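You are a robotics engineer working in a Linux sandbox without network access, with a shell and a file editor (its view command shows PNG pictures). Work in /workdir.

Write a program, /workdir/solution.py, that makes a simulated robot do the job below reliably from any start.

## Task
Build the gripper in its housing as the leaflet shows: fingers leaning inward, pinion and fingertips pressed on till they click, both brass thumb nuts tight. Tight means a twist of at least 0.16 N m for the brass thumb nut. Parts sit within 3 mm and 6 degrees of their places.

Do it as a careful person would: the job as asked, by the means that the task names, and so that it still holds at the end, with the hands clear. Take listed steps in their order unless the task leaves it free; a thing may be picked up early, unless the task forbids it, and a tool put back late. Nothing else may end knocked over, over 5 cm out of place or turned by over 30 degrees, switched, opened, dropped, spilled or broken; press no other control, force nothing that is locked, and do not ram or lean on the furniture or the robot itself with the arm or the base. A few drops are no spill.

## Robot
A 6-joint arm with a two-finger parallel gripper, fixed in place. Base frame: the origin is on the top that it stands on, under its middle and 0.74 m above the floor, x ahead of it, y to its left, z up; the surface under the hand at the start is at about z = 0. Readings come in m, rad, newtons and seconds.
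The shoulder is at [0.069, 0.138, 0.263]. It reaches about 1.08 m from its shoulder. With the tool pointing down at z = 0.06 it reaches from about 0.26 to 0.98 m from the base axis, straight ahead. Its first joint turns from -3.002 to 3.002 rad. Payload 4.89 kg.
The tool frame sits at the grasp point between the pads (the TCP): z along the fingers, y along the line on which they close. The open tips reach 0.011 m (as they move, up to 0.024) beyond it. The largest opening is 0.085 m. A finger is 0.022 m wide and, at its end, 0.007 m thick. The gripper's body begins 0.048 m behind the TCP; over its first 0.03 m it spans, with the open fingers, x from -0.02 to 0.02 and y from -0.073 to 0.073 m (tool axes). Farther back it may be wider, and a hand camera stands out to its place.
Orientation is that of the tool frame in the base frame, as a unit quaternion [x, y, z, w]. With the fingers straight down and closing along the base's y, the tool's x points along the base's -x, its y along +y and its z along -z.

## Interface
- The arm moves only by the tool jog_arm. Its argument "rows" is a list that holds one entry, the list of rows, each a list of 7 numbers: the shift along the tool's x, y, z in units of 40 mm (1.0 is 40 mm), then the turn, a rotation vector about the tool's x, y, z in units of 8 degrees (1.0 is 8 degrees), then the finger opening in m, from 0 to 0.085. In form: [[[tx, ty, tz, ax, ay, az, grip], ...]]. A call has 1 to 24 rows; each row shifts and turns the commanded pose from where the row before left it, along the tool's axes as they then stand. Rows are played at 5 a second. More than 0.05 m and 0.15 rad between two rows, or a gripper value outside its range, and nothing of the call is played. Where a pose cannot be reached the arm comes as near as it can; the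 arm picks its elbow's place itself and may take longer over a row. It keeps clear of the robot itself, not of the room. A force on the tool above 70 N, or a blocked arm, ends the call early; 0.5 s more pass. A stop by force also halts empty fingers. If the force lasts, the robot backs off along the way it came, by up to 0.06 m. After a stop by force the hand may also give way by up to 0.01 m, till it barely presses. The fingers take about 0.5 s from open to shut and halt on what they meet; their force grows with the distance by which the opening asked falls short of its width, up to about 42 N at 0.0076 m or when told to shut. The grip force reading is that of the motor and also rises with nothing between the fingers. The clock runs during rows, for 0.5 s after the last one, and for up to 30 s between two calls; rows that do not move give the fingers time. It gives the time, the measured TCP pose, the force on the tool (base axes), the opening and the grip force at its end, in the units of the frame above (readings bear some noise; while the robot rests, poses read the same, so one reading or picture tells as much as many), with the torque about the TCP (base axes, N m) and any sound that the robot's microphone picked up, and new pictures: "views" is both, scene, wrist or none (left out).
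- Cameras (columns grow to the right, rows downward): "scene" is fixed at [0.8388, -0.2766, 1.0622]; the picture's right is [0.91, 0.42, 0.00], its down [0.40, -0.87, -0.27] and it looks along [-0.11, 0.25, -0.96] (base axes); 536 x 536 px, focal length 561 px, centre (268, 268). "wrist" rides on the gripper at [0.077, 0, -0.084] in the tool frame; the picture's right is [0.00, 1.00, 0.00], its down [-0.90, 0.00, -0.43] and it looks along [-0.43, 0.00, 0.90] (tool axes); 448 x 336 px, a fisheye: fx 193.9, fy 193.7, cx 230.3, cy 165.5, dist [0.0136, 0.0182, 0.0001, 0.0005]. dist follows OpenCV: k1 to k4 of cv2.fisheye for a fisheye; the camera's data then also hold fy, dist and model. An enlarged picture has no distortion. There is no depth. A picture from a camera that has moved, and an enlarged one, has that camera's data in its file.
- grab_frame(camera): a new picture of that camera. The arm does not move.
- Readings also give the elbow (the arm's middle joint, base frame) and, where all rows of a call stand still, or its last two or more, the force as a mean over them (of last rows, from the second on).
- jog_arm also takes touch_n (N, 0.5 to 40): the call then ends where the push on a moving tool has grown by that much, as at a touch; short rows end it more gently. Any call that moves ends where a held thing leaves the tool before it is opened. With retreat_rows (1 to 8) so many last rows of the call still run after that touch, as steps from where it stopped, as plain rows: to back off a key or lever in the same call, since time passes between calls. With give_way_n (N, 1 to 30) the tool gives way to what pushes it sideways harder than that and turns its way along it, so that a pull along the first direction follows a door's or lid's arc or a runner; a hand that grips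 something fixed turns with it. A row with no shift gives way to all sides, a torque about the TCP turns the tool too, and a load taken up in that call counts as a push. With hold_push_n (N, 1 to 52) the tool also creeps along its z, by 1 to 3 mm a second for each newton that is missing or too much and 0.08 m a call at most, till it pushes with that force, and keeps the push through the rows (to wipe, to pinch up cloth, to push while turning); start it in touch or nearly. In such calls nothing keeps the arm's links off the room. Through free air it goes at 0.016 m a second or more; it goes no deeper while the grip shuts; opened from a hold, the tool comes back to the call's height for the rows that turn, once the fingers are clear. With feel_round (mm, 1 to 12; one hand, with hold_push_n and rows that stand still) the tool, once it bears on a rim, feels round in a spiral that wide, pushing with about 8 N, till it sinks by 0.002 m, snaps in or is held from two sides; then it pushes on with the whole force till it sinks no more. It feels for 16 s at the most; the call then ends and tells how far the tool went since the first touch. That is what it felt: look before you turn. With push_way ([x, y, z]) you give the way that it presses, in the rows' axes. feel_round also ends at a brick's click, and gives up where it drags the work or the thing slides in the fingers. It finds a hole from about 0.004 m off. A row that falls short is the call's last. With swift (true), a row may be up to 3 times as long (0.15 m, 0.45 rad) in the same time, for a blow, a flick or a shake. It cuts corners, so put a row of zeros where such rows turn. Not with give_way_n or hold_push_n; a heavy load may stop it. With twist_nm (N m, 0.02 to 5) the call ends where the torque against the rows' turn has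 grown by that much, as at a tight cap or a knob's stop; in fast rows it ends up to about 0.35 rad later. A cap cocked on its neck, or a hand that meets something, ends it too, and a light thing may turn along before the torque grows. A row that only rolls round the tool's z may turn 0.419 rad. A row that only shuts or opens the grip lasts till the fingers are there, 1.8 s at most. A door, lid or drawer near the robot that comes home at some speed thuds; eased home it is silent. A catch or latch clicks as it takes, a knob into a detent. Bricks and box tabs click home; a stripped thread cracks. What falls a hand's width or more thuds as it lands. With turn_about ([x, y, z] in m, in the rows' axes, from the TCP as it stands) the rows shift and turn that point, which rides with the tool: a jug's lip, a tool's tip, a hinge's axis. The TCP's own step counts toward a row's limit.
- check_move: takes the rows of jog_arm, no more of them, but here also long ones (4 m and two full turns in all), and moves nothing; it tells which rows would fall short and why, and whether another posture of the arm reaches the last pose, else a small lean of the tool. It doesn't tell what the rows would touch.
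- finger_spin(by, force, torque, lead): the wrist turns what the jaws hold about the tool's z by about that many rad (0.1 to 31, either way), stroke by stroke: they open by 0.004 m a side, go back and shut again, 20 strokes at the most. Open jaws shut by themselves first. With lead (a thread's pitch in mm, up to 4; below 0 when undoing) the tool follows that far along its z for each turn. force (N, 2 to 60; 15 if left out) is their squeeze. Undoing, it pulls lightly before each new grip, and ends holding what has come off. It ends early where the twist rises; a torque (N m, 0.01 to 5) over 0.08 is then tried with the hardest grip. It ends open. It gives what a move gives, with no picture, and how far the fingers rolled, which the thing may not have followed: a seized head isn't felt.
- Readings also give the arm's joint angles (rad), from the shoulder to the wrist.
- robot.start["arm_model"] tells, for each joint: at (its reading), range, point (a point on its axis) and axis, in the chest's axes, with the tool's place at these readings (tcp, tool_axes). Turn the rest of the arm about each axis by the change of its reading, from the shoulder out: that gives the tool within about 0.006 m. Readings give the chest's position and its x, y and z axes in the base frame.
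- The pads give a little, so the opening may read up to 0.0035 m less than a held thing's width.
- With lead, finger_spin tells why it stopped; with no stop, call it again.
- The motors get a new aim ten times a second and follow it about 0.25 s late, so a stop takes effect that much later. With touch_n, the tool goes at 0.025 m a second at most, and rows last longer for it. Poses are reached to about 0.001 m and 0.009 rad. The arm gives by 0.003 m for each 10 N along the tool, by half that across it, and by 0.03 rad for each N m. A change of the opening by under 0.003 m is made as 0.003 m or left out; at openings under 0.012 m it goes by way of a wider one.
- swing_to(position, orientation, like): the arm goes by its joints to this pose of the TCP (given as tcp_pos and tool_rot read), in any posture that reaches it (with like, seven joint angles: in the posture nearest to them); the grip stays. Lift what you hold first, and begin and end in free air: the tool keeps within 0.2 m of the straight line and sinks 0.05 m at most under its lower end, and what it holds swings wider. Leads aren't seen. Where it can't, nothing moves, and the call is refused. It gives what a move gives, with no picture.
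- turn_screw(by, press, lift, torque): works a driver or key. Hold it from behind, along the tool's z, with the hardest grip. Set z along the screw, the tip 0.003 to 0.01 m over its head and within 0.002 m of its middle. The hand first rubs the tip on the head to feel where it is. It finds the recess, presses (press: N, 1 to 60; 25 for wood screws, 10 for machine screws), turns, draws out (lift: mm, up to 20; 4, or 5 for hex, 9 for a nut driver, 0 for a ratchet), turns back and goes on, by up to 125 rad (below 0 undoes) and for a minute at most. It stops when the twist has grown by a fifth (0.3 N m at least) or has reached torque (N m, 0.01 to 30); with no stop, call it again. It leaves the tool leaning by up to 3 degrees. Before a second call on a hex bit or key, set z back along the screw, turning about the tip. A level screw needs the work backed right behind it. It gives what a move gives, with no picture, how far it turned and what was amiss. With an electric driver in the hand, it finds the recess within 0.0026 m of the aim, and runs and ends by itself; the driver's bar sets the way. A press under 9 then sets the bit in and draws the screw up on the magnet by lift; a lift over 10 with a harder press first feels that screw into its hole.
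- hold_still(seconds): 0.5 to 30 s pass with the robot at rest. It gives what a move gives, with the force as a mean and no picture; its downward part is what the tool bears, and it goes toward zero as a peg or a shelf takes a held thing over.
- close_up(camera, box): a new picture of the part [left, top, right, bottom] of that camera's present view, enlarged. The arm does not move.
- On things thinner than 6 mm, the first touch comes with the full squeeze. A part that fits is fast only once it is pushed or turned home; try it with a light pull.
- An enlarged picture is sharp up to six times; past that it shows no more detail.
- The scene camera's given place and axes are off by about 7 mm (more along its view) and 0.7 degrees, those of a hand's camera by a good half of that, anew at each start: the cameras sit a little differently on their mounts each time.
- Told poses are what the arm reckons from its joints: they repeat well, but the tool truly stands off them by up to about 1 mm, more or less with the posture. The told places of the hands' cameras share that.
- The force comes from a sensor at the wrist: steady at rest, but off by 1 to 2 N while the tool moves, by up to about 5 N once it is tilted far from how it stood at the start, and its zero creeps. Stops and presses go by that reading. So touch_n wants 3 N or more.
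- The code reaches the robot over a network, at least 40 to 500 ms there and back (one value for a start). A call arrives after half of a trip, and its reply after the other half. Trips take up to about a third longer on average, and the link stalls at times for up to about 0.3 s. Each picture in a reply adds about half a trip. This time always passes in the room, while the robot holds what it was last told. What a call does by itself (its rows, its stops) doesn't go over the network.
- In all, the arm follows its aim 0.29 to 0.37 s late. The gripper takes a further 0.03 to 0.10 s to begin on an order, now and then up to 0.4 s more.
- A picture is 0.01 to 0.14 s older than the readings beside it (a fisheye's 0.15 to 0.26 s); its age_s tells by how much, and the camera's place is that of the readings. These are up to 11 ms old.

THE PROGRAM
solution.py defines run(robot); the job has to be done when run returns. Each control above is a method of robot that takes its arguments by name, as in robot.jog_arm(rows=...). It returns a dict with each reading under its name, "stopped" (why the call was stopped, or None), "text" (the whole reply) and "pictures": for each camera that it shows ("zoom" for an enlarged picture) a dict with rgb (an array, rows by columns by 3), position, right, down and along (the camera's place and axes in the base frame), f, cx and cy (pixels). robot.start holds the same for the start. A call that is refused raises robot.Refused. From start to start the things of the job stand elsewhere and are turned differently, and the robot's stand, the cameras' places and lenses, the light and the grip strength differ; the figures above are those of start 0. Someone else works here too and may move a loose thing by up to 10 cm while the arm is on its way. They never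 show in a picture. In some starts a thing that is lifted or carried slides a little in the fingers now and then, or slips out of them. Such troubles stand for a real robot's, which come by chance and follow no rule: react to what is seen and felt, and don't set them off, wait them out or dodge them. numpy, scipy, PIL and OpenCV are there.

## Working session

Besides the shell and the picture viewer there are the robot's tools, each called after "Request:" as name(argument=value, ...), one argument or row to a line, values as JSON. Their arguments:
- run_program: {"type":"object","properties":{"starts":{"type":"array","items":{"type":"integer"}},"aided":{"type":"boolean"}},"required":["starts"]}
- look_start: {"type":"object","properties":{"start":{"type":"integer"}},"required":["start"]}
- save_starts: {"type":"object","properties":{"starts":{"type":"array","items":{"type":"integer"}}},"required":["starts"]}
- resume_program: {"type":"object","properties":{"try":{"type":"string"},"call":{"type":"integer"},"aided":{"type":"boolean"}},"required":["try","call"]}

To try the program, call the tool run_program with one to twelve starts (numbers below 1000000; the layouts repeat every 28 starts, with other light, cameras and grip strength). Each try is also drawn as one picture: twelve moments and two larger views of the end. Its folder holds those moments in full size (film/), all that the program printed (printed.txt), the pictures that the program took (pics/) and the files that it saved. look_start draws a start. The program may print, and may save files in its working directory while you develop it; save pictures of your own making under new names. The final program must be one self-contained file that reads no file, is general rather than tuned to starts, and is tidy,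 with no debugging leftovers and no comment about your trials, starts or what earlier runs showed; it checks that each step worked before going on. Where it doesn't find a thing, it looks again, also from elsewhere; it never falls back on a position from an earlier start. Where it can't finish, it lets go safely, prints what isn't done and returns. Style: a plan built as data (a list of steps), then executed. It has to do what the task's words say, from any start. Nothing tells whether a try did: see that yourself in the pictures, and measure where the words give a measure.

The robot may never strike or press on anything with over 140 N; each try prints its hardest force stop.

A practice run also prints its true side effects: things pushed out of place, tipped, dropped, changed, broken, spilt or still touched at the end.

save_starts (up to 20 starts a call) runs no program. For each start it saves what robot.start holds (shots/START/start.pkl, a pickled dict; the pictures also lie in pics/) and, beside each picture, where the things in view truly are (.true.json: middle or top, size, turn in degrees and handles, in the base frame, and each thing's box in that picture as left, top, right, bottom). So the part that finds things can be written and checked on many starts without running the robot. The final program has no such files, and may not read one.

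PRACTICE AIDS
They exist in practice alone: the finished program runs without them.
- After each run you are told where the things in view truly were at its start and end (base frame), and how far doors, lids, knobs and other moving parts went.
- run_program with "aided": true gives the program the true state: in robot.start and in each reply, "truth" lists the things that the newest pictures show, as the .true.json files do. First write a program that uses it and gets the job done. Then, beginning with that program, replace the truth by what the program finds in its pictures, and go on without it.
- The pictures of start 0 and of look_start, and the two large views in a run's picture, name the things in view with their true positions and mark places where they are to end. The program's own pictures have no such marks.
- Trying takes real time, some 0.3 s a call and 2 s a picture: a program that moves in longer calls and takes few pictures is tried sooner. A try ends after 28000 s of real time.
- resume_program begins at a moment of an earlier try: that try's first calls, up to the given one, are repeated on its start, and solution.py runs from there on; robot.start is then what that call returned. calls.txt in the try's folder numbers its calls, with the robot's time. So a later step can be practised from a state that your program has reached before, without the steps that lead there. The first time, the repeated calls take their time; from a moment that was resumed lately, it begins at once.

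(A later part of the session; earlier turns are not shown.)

View /workdir/runs/042_start70/film.png

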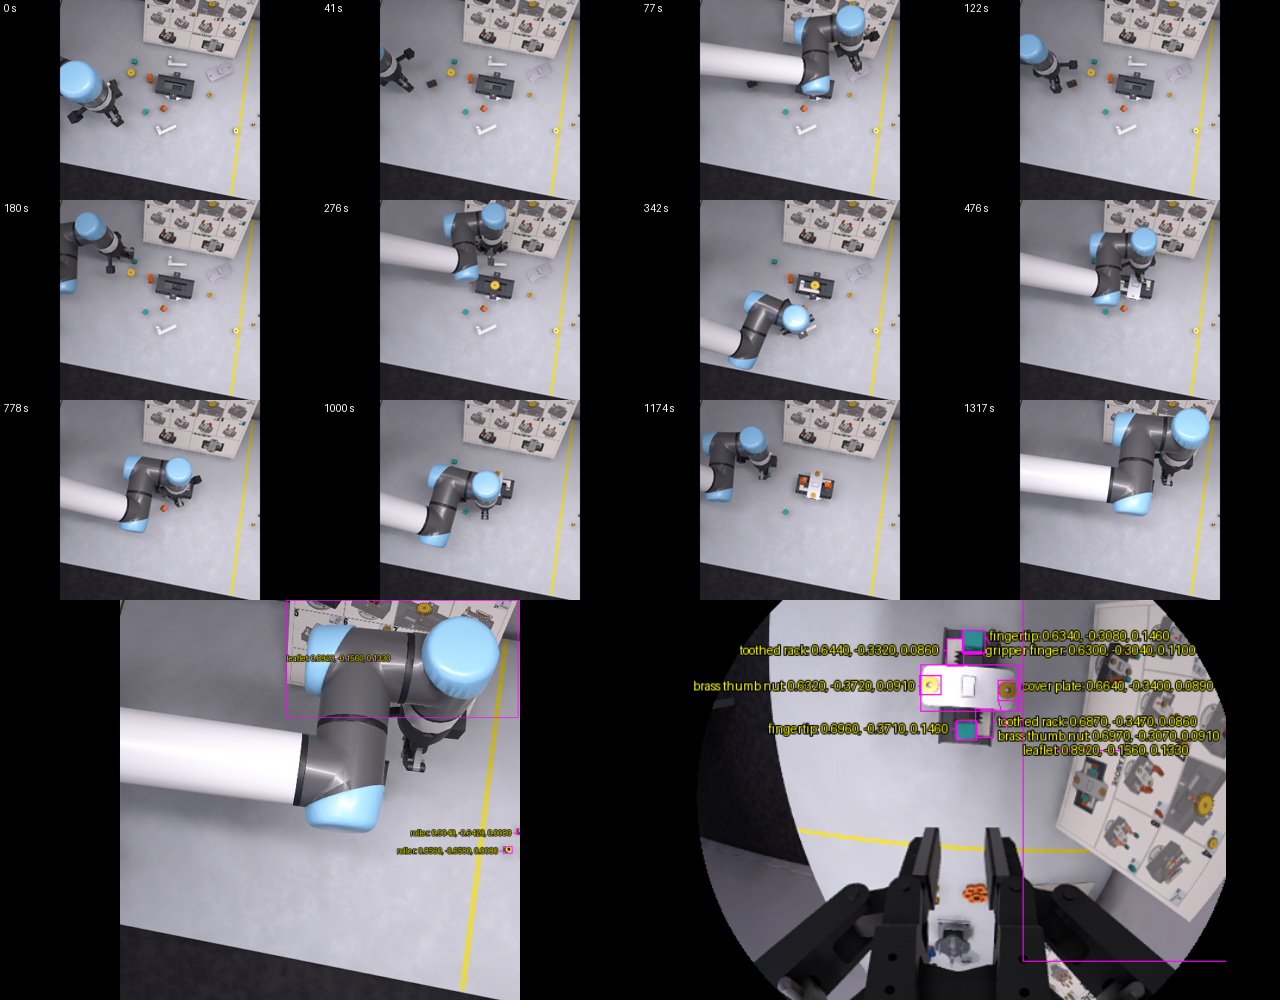

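Request:
run_program(
  starts=[72,74,75,76,77],
)

```text
start 72: the program ran to its end; ended at 462 s after 241 calls; force stops 0; side effects: none; picture: runs/043_start72/film.png
truly, at the start (base frame, m): servo middle [0.098, 0.594, 0.022], turned -9.0 degrees; toothed rack middle [0.18, 0.845, 0.016], turned 38.0 degrees; gripper finger middle [0.173, 0.686, 0.032], turned -20.0 degrees; toothed rack middle [0.09, 0.505, 0.016], turned -76.0 degrees; gripper finger middle [0.351, 0.697, 0.032], turned -132.0 degrees; cover plate middle [0.323, 0.821, 0.009], turned -53.0 degrees; pinion middle [0.111, 0.65, 0.005], turned 174.0 degrees; fingertip middle [0.222, 0.457, 0.008], turned 49.0 degrees; fingertip middle [0.239, 0.937, 0.008], turned 139.0 degrees; brass thumb nut middle [0.197, 0.398, 0.007], turned 136.0 degrees; brass thumb nut middle [0.324, 0.486, 0.007], turned -69.0 degrees; roller middle [0.19, 0.28, 0.008], turned -90.0 degrees; roller middle [0.235, 0.257, 0.008], turned -90.0 degrees; roller middle [0.19, 0.235, 0.008], turned -90.0 degrees; roller middle [0.235, 0.212, 0.008], turned -90.0 degrees; lobed disc middle [0.33, 0.2, 0.01], turned -78.0 degrees
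truly, at the end (base frame, m): servo middle [0.28, 0.63, 0.054], turned -90.0 degrees; toothed rack middle [0.269, 0.66, 0.086], turned -90.0 degrees; gripper finger middle [0.173, 0.686, 0.032], turned -20.0 degrees; toothed rack middle [0.069, 0.576, 0.016], turned 150.0 degrees; gripper finger middle [0.351, 0.697, 0.032], turned -132.0 degrees; cover plate middle [0.323, 0.821, 0.009], turned -53.0 degrees; pinion middle [0.28, 0.64, 0.075], turned 111.0 degrees; fingertip middle [0.222, 0.457, 0.008], turned 49.0 degrees; fingertip middle [0.239, 0.937, 0.008], turned 139.0 degrees; brass thumb nut middle [0.197, 0.398, 0.007], turned 136.0 degrees; brass thumb nut middle [0.324, 0.486, 0.007], turned -69.0 degrees; roller middle [0.19, 0.28, 0.008], turned -90.0 degrees; roller middle [0.235, 0.257, 0.008], turned -90.0 degrees; roller middle [0.19, 0.235, 0.008], turned -90.0 degrees
   SLID [-1.13  0.27 -0.08 -0.   -0.    0.07] q 0.80 gap 12.0 pic 55
   SLID [-0.3   0.27 -0.78 -0.   -0.    0.02] q 0.76 gap 12.0 pic 67
Trouble: the second rack does not sit right.
Trouble: the second rack does not go in.
   SLID [-1.33 -0.04 -1.38  0.   -4.25 -0.02] q 0.36 gap 12.0 pic 92
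Trouble: something is in the way of the rack.
Trouble: something is in the way of the rack.
Trouble: something is in the way of the rack.
Not done: second rack, cover plate, first thumb nut, second thumb nut, first finger, second finger, first fingertip, second fingertip
 done 3

start 74: the program ran to its end; ended at 1189 s after 471 calls; force stops 0; side effects: none; picture: runs/043_start74/film.png
truly, at the start (base frame, m): servo middle [0.707, -0.436, 0.022], turned -98.0 degrees; toothed rack middle [0.616, -0.507, 0.016], turned 92.0 degrees; gripper finger middle [0.677, -0.174, 0.032], turned -75.0 degrees; toothed rack middle [0.788, -0.487, 0.016], turned 141.0 degrees; gripper finger middle [0.618, -0.241, 0.032], turned 24.0 degrees; cover plate middle [1.011, -0.418, 0.009], turned 19.0 degrees; pinion middle [0.469, -0.153, 0.005], turned -73.0 degrees; fingertip middle [0.809, -0.218, 0.008], turned -83.0 degrees; fingertip middle [0.523, -0.249, 0.008], turned 13.0 degrees; brass thumb nut middle [0.924, -0.548, 0.007], turned -143.0 degrees; brass thumb nut middle [0.624, -0.609, 0.007], turned -4.0 degrees
truly, at the end (base frame, m): servo middle [0.743, -0.347, 0.054], turned -45.0 degrees; toothed rack middle [0.715, -0.333, 0.086], turned -45.0 degrees; gripper finger middle [0.772, -0.375, 0.11], turned 136.0 degrees; toothed rack middle [0.757, -0.346, 0.086], turned 136.0 degrees; gripper finger middle [0.701, -0.305, 0.11], turned -45.0 degrees; cover plate middle [0.735, -0.339, 0.089], turned -45.0 degrees; fingertip middle [0.706, -0.309, 0.145], turned 135.0 degrees; fingertip middle [0.767, -0.37, 0.146], turned 135.0 degrees; brass thumb nut middle [0.768, -0.307, 0.091], turned -178.0 degrees; brass thumb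 nut middle [0.703, -0.372, 0.091], turned -23.0 degrees; leaflet middle [0.889, -0.113, 0.133], turned -46.0 degrees; roller middle [0.926, -0.658, 0.008], turned -45.0 degrees; roller middle [0.974, -0.642, 0.008], turned -45.0 degrees; roller middle [0.958, -0.689, 0.008], turned -45.0 degrees
   SLID [ 0.75  0.2   0.25 -0.   -0.   -0.  ] q 0.79 gap 12.0 pic 57
Trouble: the cover plate did not come up.
Trouble: the fingers did not close on the fingertip as they should.
 done 11

start 75: the program ran to its end; ended at 1610 s after 641 calls; force stops 0; side effects: none; picture: runs/043_start75/film.png
truly, at the start (base frame, m): servo middle [0.463, -0.336, 0.022], turned -162.0 degrees; toothed rack middle [0.535, -0.491, 0.016], turned -94.0 degrees; gripper finger middle [0.563, -0.248, 0.032], turned 95.0 degrees; toothed rack middle [0.636, -0.535, 0.016], turned 143.0 degrees; gripper finger middle [0.657, -0.215, 0.032], turned -49.0 degrees; cover plate middle [0.768, -0.465, 0.009], turned 36.0 degrees; pinion middle [0.51, -0.173, 0.005], turned -111.0 degrees; fingertip middle [0.802, -0.354, 0.008], turned 31.0 degrees; fingertip middle [0.588, -0.428, 0.008], turned 156.0 degrees; brass thumb nut middle [0.782, -0.627, 0.007], turned -2.0 degrees; brass thumb nut middle [0.946, -0.513, 0.007], turned 27.0 degrees
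truly, at the end (base frame, m): servo middle [0.672, -0.347, 0.054], turned -46.0 degrees; toothed rack middle [0.643, -0.333, 0.086], turned -45.0 degrees; gripper finger middle [0.629, -0.304, 0.11], turned -44.0 degrees; toothed rack middle [0.686, -0.346, 0.086], turned 135.0 degrees; gripper finger middle [0.7, -0.375, 0.11], turned 135.0 degrees; cover plate middle [0.664, -0.339, 0.089], turned -45.0 degrees; fingertip middle [0.696, -0.371, 0.146], turned 137.0 degrees; fingertip middle [0.633, -0.308, 0.146], turned 136.0 degrees; brass thumb nut middle [0.697, -0.307, 0.091], turned -17.0 degrees; brass thumb nut middle [0.632, -0.372, 0.091], turned -17.0 degrees; leaflet middle [0.837, -0.126, 0.133], turned -49.0 degrees; roller middle [0.856, -0.658, 0.008], turned -45.0 degrees; roller middle [0.904, -0.642, 0.008], turned -45.0 degrees; roller middle [0.887, -0.689, 0.008], turned -45.0 degrees
   SLID [-0.31  1.14 -0.02  0.   -0.   -0.3 ] q 0.81 gap 39.3 pic 37
Trouble: it is not clear how the pinion lies in the fingers.
Trouble: it is not clear how the pinion lies in the fingers.
   SLID [-0.05  1.03  0.14 -0.01  0.    0.13] q 0.82 gap 39.3 pic 46
   SLID [-0.37  0.51  0.68 -0.   -0.   -0.22] q 0.65 gap 12.1 pic 76
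Trouble: the second rack does not go in.
   SLID [ 0.89  0.02  0.23  0.    2.27 -0.11] q 0.61 gap 12.1 pic 89
   SLID [-0.46  0.47  0.62 -0.   -0.   -0.13] q 0.72 gap 12.1 pic 93
Trouble: the second rack does not go in.
   SLID [-0.54  0.51  0.59 -0.   -0.   -0.21] q 0.74 gap 12.1 pic 108
Trouble: the second rack does not go in.
   SLID [-0.67  0.48  0.47  0.   -0.   -0.27] q 0.74 gap 12.1 pic 124
Trouble: it is not clear how the cover plate lies in the fingers.
   SLID [ 1.56  0.4   6.25  0.   -0.48  0.  ] q 0.56 gap 21.9 pic 160
Trouble: the arm stopped on its way: stopped in row 5: the held thing left the tool; the commanded pose is now the measured one.
   SLID [ 0.4   0.64  0.38  0.   -0.    0.  ] q 0.66 gap 21.9 pic 192
 done 11

start 76: the program ran to its end; ended at 1580 s after 558 calls; force stops 0; side effects: none; picture: runs/043_start76/film.png
truly, at the start (base frame, m): servo middle [0.723, -0.178, 0.022], turned -95.0 degrees; toothed rack middle [0.497, -0.463, 0.016], turned 167.0 degrees; gripper finger middle [0.599, -0.422, 0.032], turned -62.0 degrees; toothed rack middle [0.78, -0.46, 0.016], turned 81.0 degrees; gripper finger middle [0.5, -0.23, 0.032], turned -70.0 degrees; cover plate middle [0.94, -0.534, 0.009], turned 177.0 degrees; pinion middle [0.489, -0.1, 0.005], turned 170.0 degrees; fingertip middle [0.947, -0.368, 0.008], turned -57.0 degrees; fingertip middle [0.605, -0.219, 0.008], turned -122.0 degrees; brass thumb nut middle [0.835, -0.355, 0.007], turned 19.0 degrees; brass thumb nut middle [0.749, -0.65, 0.007], turned -98.0 degrees
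truly, at the end (base frame, m): servo middle [0.743, -0.346, 0.054], turned -45.0 degrees; toothed rack middle [0.714, -0.333, 0.086], turned -46.0 degrees; gripper finger middle [0.771, -0.374, 0.11], turned 136.0 degrees; toothed rack middle [0.757, -0.346, 0.086], turned 136.0 degrees; gripper finger middle [0.701, -0.304, 0.11], turned -45.0 degrees; cover plate middle [0.735, -0.339, 0.088], turned 135.0 degrees; fingertip middle [0.706, -0.308, 0.146], turned 135.0 degrees; fingertip middle [0.767, -0.37, 0.146], turned 135.0 degrees; brass thumb nut middle [0.768, -0.307, 0.091], turned -62.0 degrees; brass thumb nut middle [0.703, -0.372, 0.091], turned -96.0 degrees; leaflet middle [0.895, -0.125, 0.133], turned -46.0 degrees; roller middle [0.926, -0.658, 0.008], turned -45.0 degrees; roller middle [0.974, -0.642, 0.008], turned -45.0 degrees; roller middle [0.958, -0.689, 0.008], turned -45.0 degrees
Trouble: the second rack does not sit right.
   SLID [-0.55  0.32 -1.   -0.   -0.    0.06] q 0.83 gap 12.0 pic 80
Trouble: the second rack does not sit right.
   SLID [-0.95  0.29 -0.63 -0.   -0.    0.  ] q 0.65 gap 21.6 pic 157
   SLID [-2.32  0.02  1.64 -0.01 -1.05  0.01] q 0.93 gap 18.5 pic 222
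 done 11
BUG NoneType: None

start 77: the program ran to its end; ended at 1108 s after 432 calls; force stops 0; side effects: none; picture: runs/043_start77/film.png
truly, at the start (base frame, m): servo middle [0.054, 0.711, 0.022], turned -69.0 degrees; toothed rack middle [0.337, 0.377, 0.016], turned 40.0 degrees; gripper finger middle [0.12, 0.766, 0.032], turned -142.0 degrees; toothed rack middle [0.343, 0.647, 0.016], turned 99.0 degrees; gripper finger middle [0.127, 0.56, 0.032], turned -63.0 degrees; cover plate middle [0.224, 0.53, 0.009], turned -117.0 degrees; pinion middle [0.029, 0.557, 0.005], turned -48.0 degrees; fingertip middle [0.18, 0.608, 0.008], turned -83.0 degrees; fingertip middle [0.366, 0.791, 0.008], turned -133.0 degrees; brass thumb nut middle [-0.017, 0.459, 0.007], turned 36.0 degrees; brass thumb nut middle [0.155, 0.658, 0.007], turned -5.0 degrees; leaflet middle [0.507, 0.686, 0.133], turned -87.0 degrees; lobed disc middle [0.28, 0.25, 0.01], turned -78.0 degrees; roller middle [0.185, 0.307, 0.008], turned -90.0 degrees
truly, at the end (base frame, m): servo middle [0.23, 0.68, 0.054], turned -90.0 degrees; toothed rack middle [0.219, 0.71, 0.086], turned -90.0 degrees; gripper finger middle [0.23, 0.74, 0.11], turned -90.0 degrees; toothed rack middle [0.24, 0.672, 0.086], turned 89.0 degrees; gripper finger middle [0.229, 0.642, 0.11], turned 89.0 degrees; cover plate middle [0.23, 0.69, 0.089], turned -90.0 degrees; fingertip middle [0.229, 0.648, 0.146], turned -90.0 degrees; fingertip middle [0.23, 0.734, 0.146], turned -90.0 degrees; brass thumb nut middle [0.276, 0.69, 0.091], turned -9.0 degrees; brass thumb nut middle [0.184, 0.69, 0.091], turned 36.0 degrees; leaflet middle [0.507, 0.686, 0.133], turned -87.0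 degrees
   SLID [ 0.86 -0.12  0.45 -0.   -0.    0.2 ] q 0.83 gap 11.9 pic 53
   SLID [-3.32  0.02  2.16 -0.03 -0.92  0.02] q 0.95 gap 18.4 pic 173
 done 11
```

```bash
cd /workdir; sed -n '/== pinion/,$p' runs/043_start72/full.txt | cut -c1-200
```

```text
== pinion call 70 t 135.6 cpu 30
   inspect pinion q 0.70 -> 0.84 [110. 649.   4.] up 1.00 pic 34
   took w39 tilt 0 [-0.19  0.24 -0.07 -0.    0.    0.06] q 0.83 gap 39.3 pic 36
   lined [ 0.16 -0.07  8.58  0.08 -0.15  0.05] seen [-0.04  0.23 -0.09] pic 43
   #93 jog_arm {'touch_n': 4} | stopped in row 7: the force on the tool changed by as much as was asked | {} z 96.3 F [0.1, -0.1, 1.7] gap 39.3
   entered [-0.83  0.35  1.87 -0.2   0.45  0.02]
   #94 jog_arm {'hold_push_n': 10} | None | {'mean force': [-0.45, -1.29, 7.3]} z 96.0 F [-0.7, -1.7, 8.9] gap 39.3
   #95 jog_arm {'hold_push_n': 14} | None | {'mean force': [0.2, -2.48, 12.6]} z 95.8 F [0.6, -2.5, 13.4] gap 39.3
   #96 jog_arm {'hold_push_n': 18} | None | {'mean force': [-0.54, -1.42, 16.26]} z 95.5 F [-0.2, -1.3, 17.0] gap 39.3
   #97 jog_arm {'hold_push_n': 22} | None | {'mean force': [-0.17, -1.31, 17.85]} z 93.0 F [-0.3, -1.3, 17.9] gap 39.3
   #98 jog_arm {'hold_push_n': 25} | None | {'mean force': [-0.45, -1.91, 20.2]} z 90.1 F [-0.4, -4.1, 23.0] gap 39.3
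   #99 jog_arm {'hold_push_n': 2} | None | {'mean force': [0.68, -0.01, 7.25]} z 90.5 F [0.4, 0.3, 1.9] gap 39.3
   pressed False [-0.66 -0.19 -3.93]
   measured [-0.13  0.06  1.89 -0.11  0.24  0.19] q 0.88 pic 47
   #108 jog_arm {'touch_n': 4} | stopped in row 9: the force on the tool changed by as much as was asked | {} z 104.0 F [0.6, -0.5, 1.2] gap 0.0
   #109 jog_arm {'hold_push_n': 15} | None | {'mean force': [-1.03, -1.81, 11.89]} z 103.6 F [-1.4, -1.8, 14.7] gap 0.0
   #110 jog_arm {'hold_push_n': 25} | None | {'mean force': [-1.64, -4.56, 21.39], 'heard': 'snap'} z 102.4 F [-1.0, -6.5, 24.5] gap 0.0
   #111 jog_arm {'hold_push_n': 2} | None | {'mean force': [0.1, -1.14, 7.54]} z 102.6 F [0.4, -0.7, 3.1] gap 0.0
   measured [-0.41  0.62  0.65 -0.1   0.21  0.16] q 0.87 pic 51
The pinion is in.
== first rack call 117 t 210.2 cpu 45
   inspect rack q 0.72 -> 0.75 [180. 844.  16.] up 1.00 pic 53
   SLID [-1.13  0.27 -0.08 -0.   -0.    0.07] q 0.80 gap 12.0 pic 55
   took w12 tilt 0 [-0.2   0.27  0.22 -0.   -0.    0.07] q 0.80 gap 12.0 pic 55
   OFF None 3.0 mm 0.3 deg 24 2 {} at [0.28 0.69 0.13] call 129
   lined [ 0.17 -0.19 13.31 -0.09 -0.08  0.14] seen [-0.31  0.38 -0.21] pic 59
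   #135 jog_arm {'touch_n': 4} | stopped in row 9: the force on the tool changed by as much as was asked | {} z 107.5 F [0.3, 0.0, 1.0] gap 12.0
   entered [-0.38 -0.2   0.46 -0.06 -0.02  0.09]
   measured [-0.43  0.46  0.2  -0.06 -0.02  0.3 ] q 0.90 pic 63
The first rack is in.
== second rack call 143 t 260.3 cpu 57
   inspect rack q 0.80 -> 0.82 [ 90. 505.  16.] up 1.00 pic 65
   SLID [-0.3   0.27 -0.78 -0.   -0.    0.02] q 0.76 gap 12.0 pic 67
   took w12 tilt 0 [ 0.25  0.27 -0.63 -0.   -0.    0.02] q 0.76 gap 12.0 pic 67
   lined [-0.22 -0.36 13.18 -0.15  0.17  0.01] seen [ 0.32  0.38 -0.27] pic 73
   #166 jog_arm {'touch_n': 4} | stopped in row 4: the force on the tool changed by as much as was asked | {} z 116.5 F [-0.4, 0.2, 1.0] gap 12.0
   #167 jog_arm {'hold_push_n': 12, 'feel_round': 2} | stopped in row 3: it sank and bears again, or is held from two sides | {'mean force': [-1.79, -0.45, 6.51], 'the tool went since the first touch'
   #168 jog_arm {'hold_push_n': 2} | None | {'mean force': [0.17, -0.6, 2.13]} z 107.8 F [0.1, -0.5, 2.4] gap 12.0
   entered [ 1.15  1.19  1.6  -0.85  0.21 -0.08]
   measured [ 1.16 -0.45  7.18 -0.85  0.2   0.17] q 0.51 pic 77
Trouble: the second rack does not sit right.
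   took w12 tilt 0 [ 0.46  0.05  0.04 -0.   -0.    0.02] q 0.35 gap 12.0 pic 79
   lined [-0.15  0.25 13.31 -0.28  0.2  -0.34] seen [ 0.4   0.35 -0.03] pic 83
   #193 jog_arm {'touch_n': 4} | stopped in row 6: the force on the tool changed by as much as was asked | {} z 113.8 F [0.3, -0.3, 0.0] gap 12.0
   #194 jog_arm {'hold_push_n': 12, 'feel_round': 2} | None | {'mean force': [-0.03, -0.44, 7.76], 'the tool went since the first touch': [-0.0018, 0.0009, -0.0003]} z 113.3 F [1.4, -1.7, 8.5] gap 12.
   #195 jog_arm {'hold_push_n': 2} | None | {'mean force': [1.59, -0.34, 3.82]} z 113.5 F [2.0, 0.0, 2.6] gap 12.0
   OFF None 3.0 mm 0.5 deg 1 0 {} at [0.28 0.59 0.12] call 196
   lined [ 0.05 -0.11 12.99 -0.16 -0.19 -0.23] seen [ 0.23  0.23 -0.08] pic 90
   #211 jog_arm {'touch_n': 4} | stopped in row 5: the force on the tool changed by as much as was asked | {} z 113.6 F [0.0, -0.3, 0.9] gap 12.0
   #212 jog_arm {'hold_push_n': 12, 'feel_round': 3.5} | None | {'mean force': [0.1, -0.42, 7.64], 'the tool went since the first touch': [0.0006, -0.0002, -0.0008]} z 112.7 F [0.9, 0.6, 6.3] gap 12.0
   #213 jog_arm {'hold_push_n': 2} | None | {'mean force': [-0.04, 1.3, 3.44]} z 112.9 F [0.2, 1.0, 2.6] gap 12.0
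Trouble: the second rack does not go in.
   SLID [-1.33 -0.04 -1.38  0.   -4.25 -0.02] q 0.36 gap 12.0 pic 92
   #222 jog_arm {'touch_n': 3} | stopped in row 3: the force on the tool changed by as much as was asked | {} z 42.3 F [0.5, -0.3, 1.2] gap 12.0
Trouble: something is in the way of the rack.
   #230 jog_arm {'touch_n': 3} | stopped in row 3: the force on the tool changed by as much as was asked | {} z 42.3 F [0.4, 0.4, 1.0] gap 12.0
Trouble: something is in the way of the rack.
   #238 jog_arm {'touch_n': 3} | stopped in row 3: the force on the tool changed by as much as was asked | {} z 42.4 F [0.1, -0.4, 0.9] gap 12.0
Trouble: something is in the way of the rack.
Not done: second rack, cover plate, first thumb nut, second thumb nut, first finger, second finger, first fingertip, second fingertip
   #239 jog_arm {'touch_n': 4} | stopped in row 1: the force on the tool changed by as much as was asked | {} z 42.3 F [0.3, 0.5, 1.4] gap 12.0
```

```bash
cd /workdir && sed -n '/== pinion/,/== cover/p' runs/043_start75/full.txt | cut -c1-200; cat dev/racks.py; cat dev/show.py
```

```text
== pinion call 73 t 174.7 cpu 41
   inspect pinion q 0.11 -> 0.84 [ 509. -172.    4.] up 1.00 pic 35
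   SLID [-0.31  1.14 -0.02  0.   -0.   -0.3 ] q 0.81 gap 39.3 pic 37
   took w39 tilt 0 [ 0.29  1.14 -0.05  0.   -0.   -0.3 ] q 0.81 gap 39.3 pic 37
Trouble: it is not clear how the pinion lies in the fingers.
Trouble: it is not clear how the pinion lies in the fingers.
   #99 jog_arm {'touch_n': 3} | stopped in row 7: the force on the tool changed by as much as was asked | {} z 23.0 F [0.0, 0.2, 1.1] gap 38.8
   inspect pinion q 0.69 -> 0.83 [ 431. -366.    4.] up 1.00 pic 44
   SLID [-0.05  1.03  0.14 -0.01  0.    0.13] q 0.82 gap 39.3 pic 46
   took w39 tilt 0 [-0.28  1.03  0.41 -0.01  0.    0.13] q 0.82 gap 39.3 pic 46
   lined [ 0.29 -0.23  8.61 -0.08  0.16 -0.09] seen [ 1.03  0.13 -0.5 ] pic 53
   #123 jog_arm {'touch_n': 4} | stopped in row 6: the force on the tool changed by as much as was asked | {} z 95.9 F [0.3, 0.1, 0.7] gap 39.3
   entered [ 0.18  0.36  1.53 -0.03 -0.32 -0.16]
   #124 jog_arm {'hold_push_n': 10} | None | {'mean force': [-1.62, 1.43, 8.47]} z 95.5 F [-1.6, 1.6, 10.7] gap 39.3
   #125 jog_arm {'hold_push_n': 14} | None | {'mean force': [-1.81, 1.06, 13.28]} z 95.3 F [-2.0, 1.0, 14.8] gap 39.3
   #126 jog_arm {'hold_push_n': 18} | None | {'mean force': [-3.76, 2.66, 16.6], 'heard': 'snap'} z 94.4 F [-5.1, 4.0, 18.0] gap 39.3
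   #127 jog_arm {'hold_push_n': 2} | None | {'mean force': [-1.51, 0.85, 5.92]} z 94.8 F [-0.5, 0.3, 3.6] gap 39.3
   pressed True [-0.08 -0.49  0.42]
   measured [-0.28 -0.38  0.92  0.01 -0.14  0.18] q 0.85 pic 57
The pinion is in.
== first rack call 134 t 289.8 cpu 67
   inspect rack q 0.66 -> 0.74 [ 536. -491.   16.] up 1.00 pic 59
   took w12 tilt 0 [-0.82  0.3   0.49  0.   -0.   -0.07] q 0.40 gap 12.1 pic 61
   lined [-0.24  0.62 12.74 -0.37  0.18 -0.05] seen [-0.76  1.34 -0.09] pic 68
   #157 jog_arm {'touch_n': 4} | stopped in row 5: the force on the tool changed by as much as was asked | {} z 116.8 F [0.4, -0.1, 1.4] gap 12.1
   #158 jog_arm {'hold_push_n': 12, 'feel_round': 2} | stopped in row 3: it sank and bears again, or is held from two sides | {'mean force': [-0.1, 0.77, 7.73], 'the tool went since the first touch': 
   #159 jog_arm {'hold_push_n': 2} | None | {'mean force': [-0.29, 0.18, 1.95]} z 107.3 F [-0.5, 0.1, 2.6] gap 12.1
   entered [-0.9   0.53 -0.25  0.06 -2.26 -0.26]
   measured [-0.72  0.21 -0.55  0.05 -2.24  0.07] q 0.66 pic 72
The first rack is in.
== second rack call 167 t 348.4 cpu 81
   inspect rack q 0.74 -> 0.79 [ 637. -535.   16.] up 1.00 pic 74
   SLID [-0.37  0.51  0.68 -0.   -0.   -0.22] q 0.65 gap 12.1 pic 76
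   took w12 tilt 0 [-0.24  0.51  1.1  -0.   -0.   -0.22] q 0.65 gap 12.1 pic 76
   lined [-0.02 -0.09 13.17  0.04  0.22  0.28] seen [-1.   -0.86  0.11] pic 81
   #186 jog_arm {'touch_n': 4} | stopped in row 5: the force on the tool changed by as much as was asked | {} z 117.3 F [-0.3, -0.3, 1.1] gap 12.1
   #187 jog_arm {'hold_push_n': 12, 'feel_round': 2} | None | {'mean force': [-0.6, -0.26, 7.89], 'the tool went since the first touch': [-0.0022, 0.0005, -0.0011]} z 115.9 F [0.0, -2.5, 7.7] gap 12.1
   #188 jog_arm {'hold_push_n': 2} | None | {'mean force': [0.91, -0.92, 3.64]} z 116.2 F [1.1, -0.5, 2.6] gap 12.1
   lined [ 0.25 -0.08 13.21  0.14 -0.08  0.14] seen [-1.03 -0.9   0.19] pic 87
   #201 jog_arm {'touch_n': 4} | stopped in row 5: the force on the tool changed by as much as was asked | {} z 116.3 F [0.3, -0.3, 1.8] gap 12.1
   #202 jog_arm {'hold_push_n': 12, 'feel_round': 3.5} | None | {'mean force': [-1.04, -0.64, 7.72], 'the tool went since the first touch': [-0.0001, -0.0007, -0.0026]} z 113.5 F [-1.5, -3.8, 7.8] gap
   #203 jog_arm {'hold_push_n': 2} | None | {'mean force': [0.03, -1.85, 3.98]} z 113.7 F [-0.1, -1.1, 3.0] gap 12.1
Trouble: the second rack does not go in.
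   OFF None 4.2 mm 0.8 deg 16 2 {} at [ 0.51 -0.35  0.11] call 207
   SLID [ 0.89  0.02  0.23  0.    2.27 -0.11] q 0.61 gap 12.1 pic 89
   #212 jog_arm {'touch_n': 3} | stopped in row 6: the force on the tool changed by as much as was asked | {} z 37.8 F [-0.1, 0.1, 0.4] gap 12.1
   inspect rack q 0.67 -> 0.68 [ 473. -363.   16.] up 1.00 pic 91
   SLID [-0.46  0.47  0.62 -0.   -0.   -0.13] q 0.72 gap 12.1 pic 93
   took w12 tilt 0 [-0.48  0.47  0.17 -0.   -0.   -0.13] q 0.72 gap 12.1 pic 93
   lined [ 0.04  0.05 12.91  0.14  0.26  0.09] seen [-0.91 -0.88 -0.15] pic 97
   #230 jog_arm {'touch_n': 4} | stopped in row 5: the force on the tool changed by as much as was asked | {} z 116.4 F [-0.2, 0.0, 1.5] gap 12.1
   #231 jog_arm {'hold_push_n': 12, 'feel_round': 2} | None | {'mean force': [-0.47, -0.2, 7.85], 'the tool went since the first touch': [-0.0022, 0.0, -0.0011]} z 115.0 F [-1.4, -0.8, 8.0] gap 12.1
   #232 jog_arm {'hold_push_n': 2} | None | {'mean force': [0.37, -1.19, 3.48]} z 115.5 F [0.4, -1.0, 2.3] gap 12.1
   lined [-0.06  0.21 13.31 -0.17  0.06 -0.07] seen [-1.08 -0.86 -0.15] pic 102
   #243 jog_arm {'touch_n': 4} | stopped in row 4: the force on the tool changed by as much as was asked | {} z 115.4 F [-0.2, -0.7, 0.6] gap 12.1
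   #244 jog_arm {'hold_push_n': 12, 'feel_round': 3.5} | None | {'mean force': [-0.57, -0.75, 7.57], 'the tool went since the first touch': [-0.0005, -0.0002, -0.0025]} z 112.2 F [-3.2, -2.2, 8.1] gap
   #245 jog_arm {'hold_push_n': 2} | None | {'mean force': [-0.38, -1.62, 3.85]} z 112.7 F [0.2, -1.2, 2.9] gap 12.1
Trouble: the second rack does not go in.
   #254 jog_arm {'touch_n': 3} | stopped in row 7: the force on the tool changed by as much as was asked | {} z 36.8 F [0.2, 0.2, 1.4] gap 12.1
   inspect rack q 0.68 -> 0.68 [ 473. -363.   16.] up 1.00 pic 106
   SLID [-0.54  0.51  0.59 -0.   -0.   -0.21] q 0.74 gap 12.1 pic 108
   took w12 tilt 0 [-0.66  0.51 -0.04 -0.   -0.   -0.21] q 0.74 gap 12.1 pic 108
   lined [ 0.31  0.24 12.98 -0.05 -0.22 -0.04] seen [-0.75 -0.99 -0.07] pic 112
   #272 jog_arm {'touch_n': 4} | stopped in row 4: the force on the tool changed by as much as was asked | {} z 116.0 F [-0.3, -0.3, 1.1] gap 12.1
   #273 jog_arm {'hold_push_n': 12, 'feel_round': 2} | None | {'mean force': [-0.52, -0.17, 7.91], 'the tool went since the first touch': [-0.0012, -0.002, -0.0012]} z 114.6 F [0.8, -0.1, 7.2] gap 12.
   #274 jog_arm {'hold_push_n': 2} | None | {'mean force': [0.55, -0.26, 3.85]} z 114.9 F [0.4, -0.5, 2.6] gap 12.1
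   lined [-0.55 -0.1  13.21  0.13  0.28  0.35] seen [-0.9  -0.72  0.01] pic 118
   #287 jog_arm {'touch_n': 4} | stopped in row 5: the force on the tool changed by as much as was asked | {} z 114.9 F [0.0, -0.4, 1.4] gap 12.1
   #288 jog_arm {'hold_push_n': 12, 'feel_round': 3.5} | None | {'mean force': [-0.68, -0.71, 7.86], 'the tool went since the first touch': [-0.0011, -0.0004, -0.0021]} z 112.8 F [0.9, -2.7, 7.3] gap 
   #289 jog_arm {'hold_push_n': 2} | None | {'mean force': [0.43, -1.93, 3.82]} z 112.6 F [0.0, -1.5, 2.9] gap 12.1
Trouble: the second rack does not go in.
   #298 jog_arm {'touch_n': 3} | stopped in row 6: the force on the tool changed by as much as was asked | {} z 36.7 F [0.0, -0.3, 0.8] gap 12.1
   inspect rack q 0.66 -> 0.69 [ 474. -364.   16.] up 1.00 pic 122
   SLID [-0.67  0.48  0.47  0.   -0.   -0.27] q 0.74 gap 12.1 pic 124
   took w12 tilt 0 [-1.09  0.48 -0.33  0.   -0.   -0.27] q 0.74 gap 12.1 pic 124
   lined [ 0.28  0.1  13.5  -0.05 -0.37  0.02] seen [-1.02 -0.73  0.1 ] pic 131
   #322 jog_arm {'touch_n': 4} | stopped in row 4: the force on the tool changed by as much as was asked | {} z 118.4 F [-0.2, -0.3, 1.3] gap 12.1
   #323 jog_arm {'hold_push_n': 12, 'feel_round': 2} | stopped in row 3: it sank and bears again, or is held from two sides | {'mean force': [-0.85, 0.03, 7.29], 'the tool went since the first touch':
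   #324 jog_arm {'hold_push_n': 2} | None | {'mean force': [-0.36, 0.19, 2.24]} z 106.7 F [-0.3, 0.2, 3.1] gap 12.1
   entered [-0.27  1.93 -0.6  -0.9  -0.07  0.24]
   measured [-0.69  1.29 -0.22 -0.89 -0.09  0.69] q 0.60 pic 135
The second rack is in.
== cover plate call 332 t 746.2 cpu 157
import re,glob,sys
for f in sorted(glob.glob('/workdir/runs/0[2-9]*/full.txt')):
    run=f.split('/')[3]
    if int(run[:3])<int(sys.argv[1]): continue
    step=None; out=[]; pin=''
    for l in open(f):
        if l.startswith('=='): step=l[3:].split(' call')[0]
        if step=='pinion' and '   measured' in l: pin=re.search(r'\[(.*?)\]',l)[1]
        if step and 'rack' in step:
            if 'lined' in l: out.append([step[:3],' '.join(re.search(r'\[(.*?)\]',l)[1].split()[i] for i in (0,1,5)),'seen '+' '.join(re.search(r'seen \[(.*?)\]',l)[1].split()[:2]),''])
            if 'feel_round' in l and out: out[-1][3]+='FEEL '
            if 'entered' in l and out: out[-1].append('ent '+' '.join(re.search(r'\[(.*?)\]',l)[1].split()[i] for i in (0,1,2,3)))
            if '   measured' in l and out: out[-1].append('meas '+' '.join(re.search(r'\[(.*?)\]',l)[1].split()[i] for i in (0,1,2,5)))
    if out: print(run,'pinion',' '.join(pin.split()[i] for i in (0,1,5)) if pin else '')
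    for o in out: print('    ',' | '.join(o))
from dbg import *
# show.py run first last [cols]  : views with their fits
d=load(sys.argv[1]); K={k.name:k for k in (*SOUGHT,)}
idx=[int(a) for a in sys.argv[2].split(',')] if len(sys.argv)>2 else None
if idx is None:
    for i,m in enumerate(d['views']): print(i,m['tag'].replace('<_',' ').split(' ')[0][:14]+':'+m['step'][:1]+m['step'][-3:],end=' | ')
else:
    T=[]
    for i in idx:
        v,m=d['V'][i],d['views'][i]; it=[]
        if 'after' in m: it=[(K[m['kind']].shape,m['tool']@m['after'])]
        elif m.get('found'): it=[(K[m['found'][0]].shape,m['found'][1])]
        T.append(overlay(v,it,text=f"{i} {m['tag']}"))
    sheet(T,'/tmp/m.png',int(sys.argv[3]) if len(sys.argv)>3 else 3)
```

```bash
cd /workdir && sed -n '/== pinion/,/== cover/p' runs/043_start76/full.txt | cut -c1-200; cat src/20_kinds.py
```

```text
== pinion call 68 t 165.7 cpu 30
   inspect pinion q 0.77 -> 0.84 [490. -99.   5.] up 1.00 pic 34
   took w39 tilt 0 [ 0.05  0.14  0.09 -0.   -0.   -0.02] q 0.86 gap 39.3 pic 36
   lined [ 0.17 -0.19  9.13 -0.12  0.04  0.12] seen [ 0.52  0.13 -0.52] pic 40
   #84 jog_arm {'touch_n': 4} | stopped in row 6: the force on the tool changed by as much as was asked | {} z 97.0 F [-0.2, 0.8, 1.2] gap 39.3
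   entered [-0.52 -0.83  2.52  0.31 -0.22  0.14]
   #85 jog_arm {'hold_push_n': 10} | None | {'mean force': [-0.24, 0.4, 8.01]} z 96.7 F [-0.3, 0.2, 10.3] gap 39.3
   #86 jog_arm {'hold_push_n': 14} | None | {'mean force': [-1.77, 1.49, 13.18]} z 96.6 F [-1.3, 0.9, 14.4] gap 39.3
   #87 jog_arm {'hold_push_n': 18} | None | {'mean force': [-1.94, 1.33, 17.0]} z 96.5 F [-2.1, 1.5, 18.2] gap 39.3
   #88 jog_arm {'hold_push_n': 22} | None | {'mean force': [-3.33, 2.32, 19.93], 'heard': 'snap'} z 95.7 F [-3.2, 2.4, 20.7] gap 39.3
   #89 jog_arm {'hold_push_n': 2} | None | {'mean force': [-0.27, 0.51, 6.67]} z 95.8 F [-0.2, 0.3, 3.2] gap 39.3
   pressed True [-0.34 -0.18  1.32]
   measured [0.71 0.18 0.39 0.15 0.1  0.35] q 0.85 pic 44
The pinion is in.
== first rack call 97 t 228.0 cpu 39
   inspect rack q 0.73 -> 0.77 [ 498. -463.   16.] up 1.00 pic 46
   took w12 tilt 0 [-0.31  0.23 -0.15  0.   -0.   -0.16] q 0.87 gap 12.0 pic 48
   lined [-0.23  0.14 13.14  0.16 -0.05 -0.13] seen [-0.34  0.54 -0.17] pic 53
   #116 jog_arm {'touch_n': 4} | stopped in row 9: the force on the tool changed by as much as was asked | {} z 107.3 F [0.0, 0.1, 0.8] gap 12.0
   entered [ 0.79 -0.27  0.2  -0.31  0.03 -0.11]
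   measured [ 0.06  0.63  0.25 -0.3   0.02 -0.17] q 0.92 pic 57
The first rack is in.
== second rack call 124 t 292.3 cpu 53
   inspect rack q 0.75 -> 0.81 [ 781. -459.   16.] up 1.00 pic 59
   took w12 tilt 0 [-0.21  0.19 -0.49 -0.   -0.    0.04] q 0.76 gap 12.0 pic 61
   lined [-0.61  0.4  12.63  0.1   0.03  0.18] seen [ 0.47  0.14 -0.27] pic 68
   #148 jog_arm {'touch_n': 4} | stopped in row 4: the force on the tool changed by as much as was asked | {} z 117.5 F [-0.3, 0.0, 0.7] gap 12.0
   #149 jog_arm {'hold_push_n': 12, 'feel_round': 2} | stopped in row 3: it sank and bears again, or is held from two sides | {'mean force': [-0.87, -0.64, 7.67], 'the tool went since the first touch'
   #150 jog_arm {'hold_push_n': 2} | None | {'mean force': [-0.25, 0.69, 2.02]} z 108.6 F [-0.2, 0.6, 3.0] gap 12.0
   entered [-2.13  0.46  1.97 -2.56 -0.1   0.08]
   measured [ -0.71  -4.17   3.21 -14.78   0.14   0.48] q 0.84 pic 72
Trouble: the second rack does not sit right.
   took w12 tilt 0 [-0.54  0.16 -0.31 -0.   -0.   -0.05] q 0.52 gap 12.0 pic 74
   #174 jog_arm {'touch_n': 3} | stopped in row 7: the force on the tool changed by as much as was asked | {} z 36.9 F [0.1, -0.5, 1.4] gap 12.0
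   inspect rack q 0.67 -> 0.72 [ 460. -361.   16.] up 1.00 pic 78
   SLID [-0.55  0.32 -1.   -0.   -0.    0.06] q 0.83 gap 12.0 pic 80
   took w12 tilt 0 [-0.    0.32 -0.86 -0.   -0.    0.06] q 0.83 gap 12.0 pic 80
   lined [ 0.12  0.44 13.39 -0.09  0.04 -0.03] seen [ 0.42  0.04 -0.51] pic 85
   #196 jog_arm {'touch_n': 4} | stopped in row 4: the force on the tool changed by as much as was asked | {} z 116.9 F [-0.3, 0.2, 0.9] gap 12.0
   #197 jog_arm {'hold_push_n': 12, 'feel_round': 2} | stopped in row 3: it sank and bears again, or is held from two sides | {'mean force': [-1.42, -0.33, 8.25], 'the tool went since the first touch'
   #198 jog_arm {'hold_push_n': 2} | None | {'mean force': [0.0, 0.55, 2.08]} z 108.0 F [-0.1, 0.5, 2.7] gap 12.0
   entered [-0.94  1.12  1.98 -3.63 -0.28  0.46]
   measured [ 0.02 -1.39  5.62 -3.63 -0.29  1.08] q 0.53 pic 89
Trouble: the second rack does not sit right.
   took w12 tilt 0 [-0.92  0.15 -0.33  0.    0.   -0.1 ] q 0.36 gap 12.0 pic 91
   #221 jog_arm {'touch_n': 3} | stopped in row 4: the force on the tool changed by as much as was asked | {} z 42.4 F [0.2, 0.5, 1.0] gap 12.0
   inspect rack q 0.77 -> 0.81 [ 460. -359.   16.] up 1.00 pic 95
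   took w12 tilt 0 [-0.01  0.25 -0.28 -0.   -0.   -0.01] q 0.79 gap 12.0 pic 97
   OFF None 3.4 mm 0.3 deg 21 2 {} at [ 0.77 -0.37  0.15] call 233
   lined [ 0.19  0.51 12.93 -0.03 -0.18 -0.16] seen [ 0.23  0.22 -0.66] pic 103
   #244 jog_arm {'touch_n': 4} | stopped in row 9: the force on the tool changed by as much as was asked | {} z 107.6 F [-0.4, -0.6, 0.9] gap 12.0
   entered [-0.7   0.66  1.03  0.29  0.19  0.18]
   measured [ 0.35 -0.49  0.23  0.28  0.15  0.35] q 0.85 pic 107
The second rack is in.
== cover plate call 252 t 597.0 cpu 108
@dataclass(eq=False)
class Kind:
    """A kind of part: its shape and colour, and where it can be gripped."""

    name: str
    shape: Shape
    colour: str
    grips: list = ()        # for putting it in: (centre in mm, closing axis, width in mm)
    spare_grips: list = ()  # more of them, only for moving it to a better place
    fold: int = 1           # it looks the same this many times in a turn about its z
    usual: int = 1          # it comes in one of its first so many rests
    two_faced: bool = False  # upside down it looks the same, but does not fit
    brass_top: float = 99   # the height in mm above which it is of brass

    def __post_init__(self):
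        self.twins = [spin(2 * np.pi * i / self.fold) for i in range(self.fold)]
        self.hull = ConvexHull(self.shape.corners)
        self.outmost = self.hull.points[self.hull.vertices]
        self.rests = [self.on_table(frame())]   # the poses in which it can lie on the table, upright first
        for down in np.unique(self.hull.equations[:, :3].round(4), axis=0):
            rest = self.on_table(frame(turn=swing(unit(down), -EZ)))
            if self.is_steady(rest) and not any(self.lies_like(rest, other) for other in self.rests):
                self.rests.append(rest)

    @cached_property
    def leanings(self):
        """Poses about the part's middle with every side up, some 18 degrees apart; its rests come first."""
        poses = [frame(turn=turn_of(rest)) for rest in self.rests]
        for i in range(500):
            height = 1 - (i + 0.5) / 250
            pose = frame(turn=np.arccos(height) * EY) @ spin(2.39996 * i)
            if not any(self.lies_like(pose, other, 16 * DEG) for other in poses):
                poses.append(pose)
        return [pose @ frame(-self.shape.middle) for pose in poses]

    def on_table(self, pose):
        """The part turned as in the pose, touching the table, with its middle over the origin."""
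        return frame(-np.r_[apply(pose, self.shape.middle)[:2], apply(pose, self.outmost)[:, 2].min()]) @ pose

    def is_steady(self, pose):
        corners, weight = apply(pose, self.outmost) / MM, apply(pose, self.shape.mass_centre) / MM
        base = cv2.convexHull(corners[corners[:, 2] < 0.15, :2].astype(np.float32))
        return cv2.pointPolygonTest(base, weight[:2].tolist(), True) > 0.06 * weight[2]

    def lies_like(self, pose, other, within=10 * DEG):
        return (pose @ self.twins)[:, 2, :3].dot(other[2, :3]).max() > np.cos(within)

    @lru_cache(maxsize=None)
    def tips_into(self, up):
        """For a part let go with this direction of its own up: the rest that it surely takes, and its new up."""
        ups = (np.array(self.rests)[:, None] @ self.twins)[..., 2, :3]
        rest, twin = np.unravel_index((ups @ up).argmax(), ups.shape[:2])
        way = unit(np.linspace(ups[rest, twin], up + 0.15 * unit(up - ups[rest, twin]), 6))
        heights = (way @ (self.shape.mass_centre - self.outmost).T).max(1)
        return (rest, ups[rest, twin]) if np.diff(heights).min() > -0.05 * MM else None


@dataclass(eq=False)
class Thing:
    kind: Kind
    pose: np.ndarray
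    support: float = 1.0

    @property
    def body(self):
        return self.kind.shape, self.pose

    @property
    def middle(self):
        return apply(self.pose, self.kind.shape.middle)

    @property
    def upright(self):
        return self.kind.lies_like(self.pose, self.kind.rests[0], 2 * DEG)

    def suppose_facing(self, way):
        """Where the looks do not tell, take the part's upper face to point this way."""
        if self.kind.two_faced and self.pose[:3, 2] @ way < 0:
            self.pose = self.pose @ frame(2 * self.kind.shape.middle, np.pi * EX)


def by_corners(centre, length, width, axes=(EX, EY)):
    """The two grips across the corners of a block of this length and width along two axes."""
    return [(centre, unit(axes[1] + side * axes[0]), (length + width) / np.sqrt(2)) for side in (1, -1)]


HOUSING = Kind("housing", housing_shape(), "dark")
LEAFLET = Kind("leaflet", leaflet_shape(), "grey")
SERVO = Kind("servo", servo_shape(), "dark", [((10, 0, 31), EX, 40)],
             [((10, 0, 27), EY, 20), ((10, 0, 18), EY, 20), ((10, 0, 18), EX, 40), *by_corners((10, 0, 27), 40, 20)],
             brass_top=38)
PINION = Kind("pinion", pinion_shape(), "yellow", [((0, 0, 4.5), EX, 39.2)],
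              [((x, 0, 4.5), EZ, 9) for x in (10, -10)], 18, two_faced=True)
RACK = Kind("rack", rack_shape(), "grey", [((0, 0, 19), EX, 12), ((0, 0, 19), EY, 10)],
            [((45, -23.5, 4), EY, 14.7), ((0, 2, 4), EX, 16), ((0, -10.5, 4), EY, 41), ((45, -25, 4), EZ, 8.1),
             *by_corners((0, 0, 19), 12, 10)])
COVER = Kind("cover plate", cover_shape(), "grey", [((0, 0, 11), EY, 15.6), ((0, 0, 11), EX, 25)],
             [*by_corners((0, 0, 11), 25, 15.6), *(((0, y, 2.4), EX, 51.6) for y in (0, 35, -35))], 2)
NUT = Kind("thumb nut", nut_shape(), "brass", [((0, 0, 10), EX, 21.7)],
           [((0, 0, 7.5), EX, 21.7), ((0, 0, 6.5), EZ, 13.1)], 32)
FINGER = Kind("finger", finger_shape(), "orange", [((7, 0, 44), EY, 19.2)],
              [((2, 0, 28), EY, 19.2), *(((0, y, 14), EX, 20.4) for y in (0, 4, -4)), ((8, 0, 32), EZ, 64),
               ((10, 0, 59.5), EX, 8), ((10, 0, 59.5), EY, 10), *by_corners((10, 0, 59.5), 8, 10)])
TIP = Kind("fingertip", tip_shape(), "teal", [((0, 0, 14), EY, 19), ((0, 0, 14), EX, 16.4)],
           [((0, 0, 11.5), EZ, 23), *by_corners((0, 0, 11.5), 22, 18, (EZ, EY)),
            *by_corners((0, 0, 11.5), 22, 15, (EZ, EX)), *by_corners((0, 0, 14), 15.4, 18)], 2, usual=2)
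ROLLER = Kind("roller of the next kit", Shape([rod(6.5, 0, 16)], loop(ring(3.3, 16), EZ)), "brass", fold=20)

# The bench, in the housing's frame: the wall behind it, and the room of the next kit and its leaflet.
WALL = 0.37
NEXT_KIT = Shape([box(405, 600, -180, 150, 0, 22)], spacing=4)
NEXT_LEAFLET = Shape([rect(390, 850, 150, 151, 0) + rect(390, 850, 284, 285, 265)], spacing=4)

# The robot's own stand, in the base frame.
STAND = Shape([box(-110, 175, -230, 130, 0, 105), np.add(rod(65, 100, 340), (60, 0, 0))], spacing=5)
```

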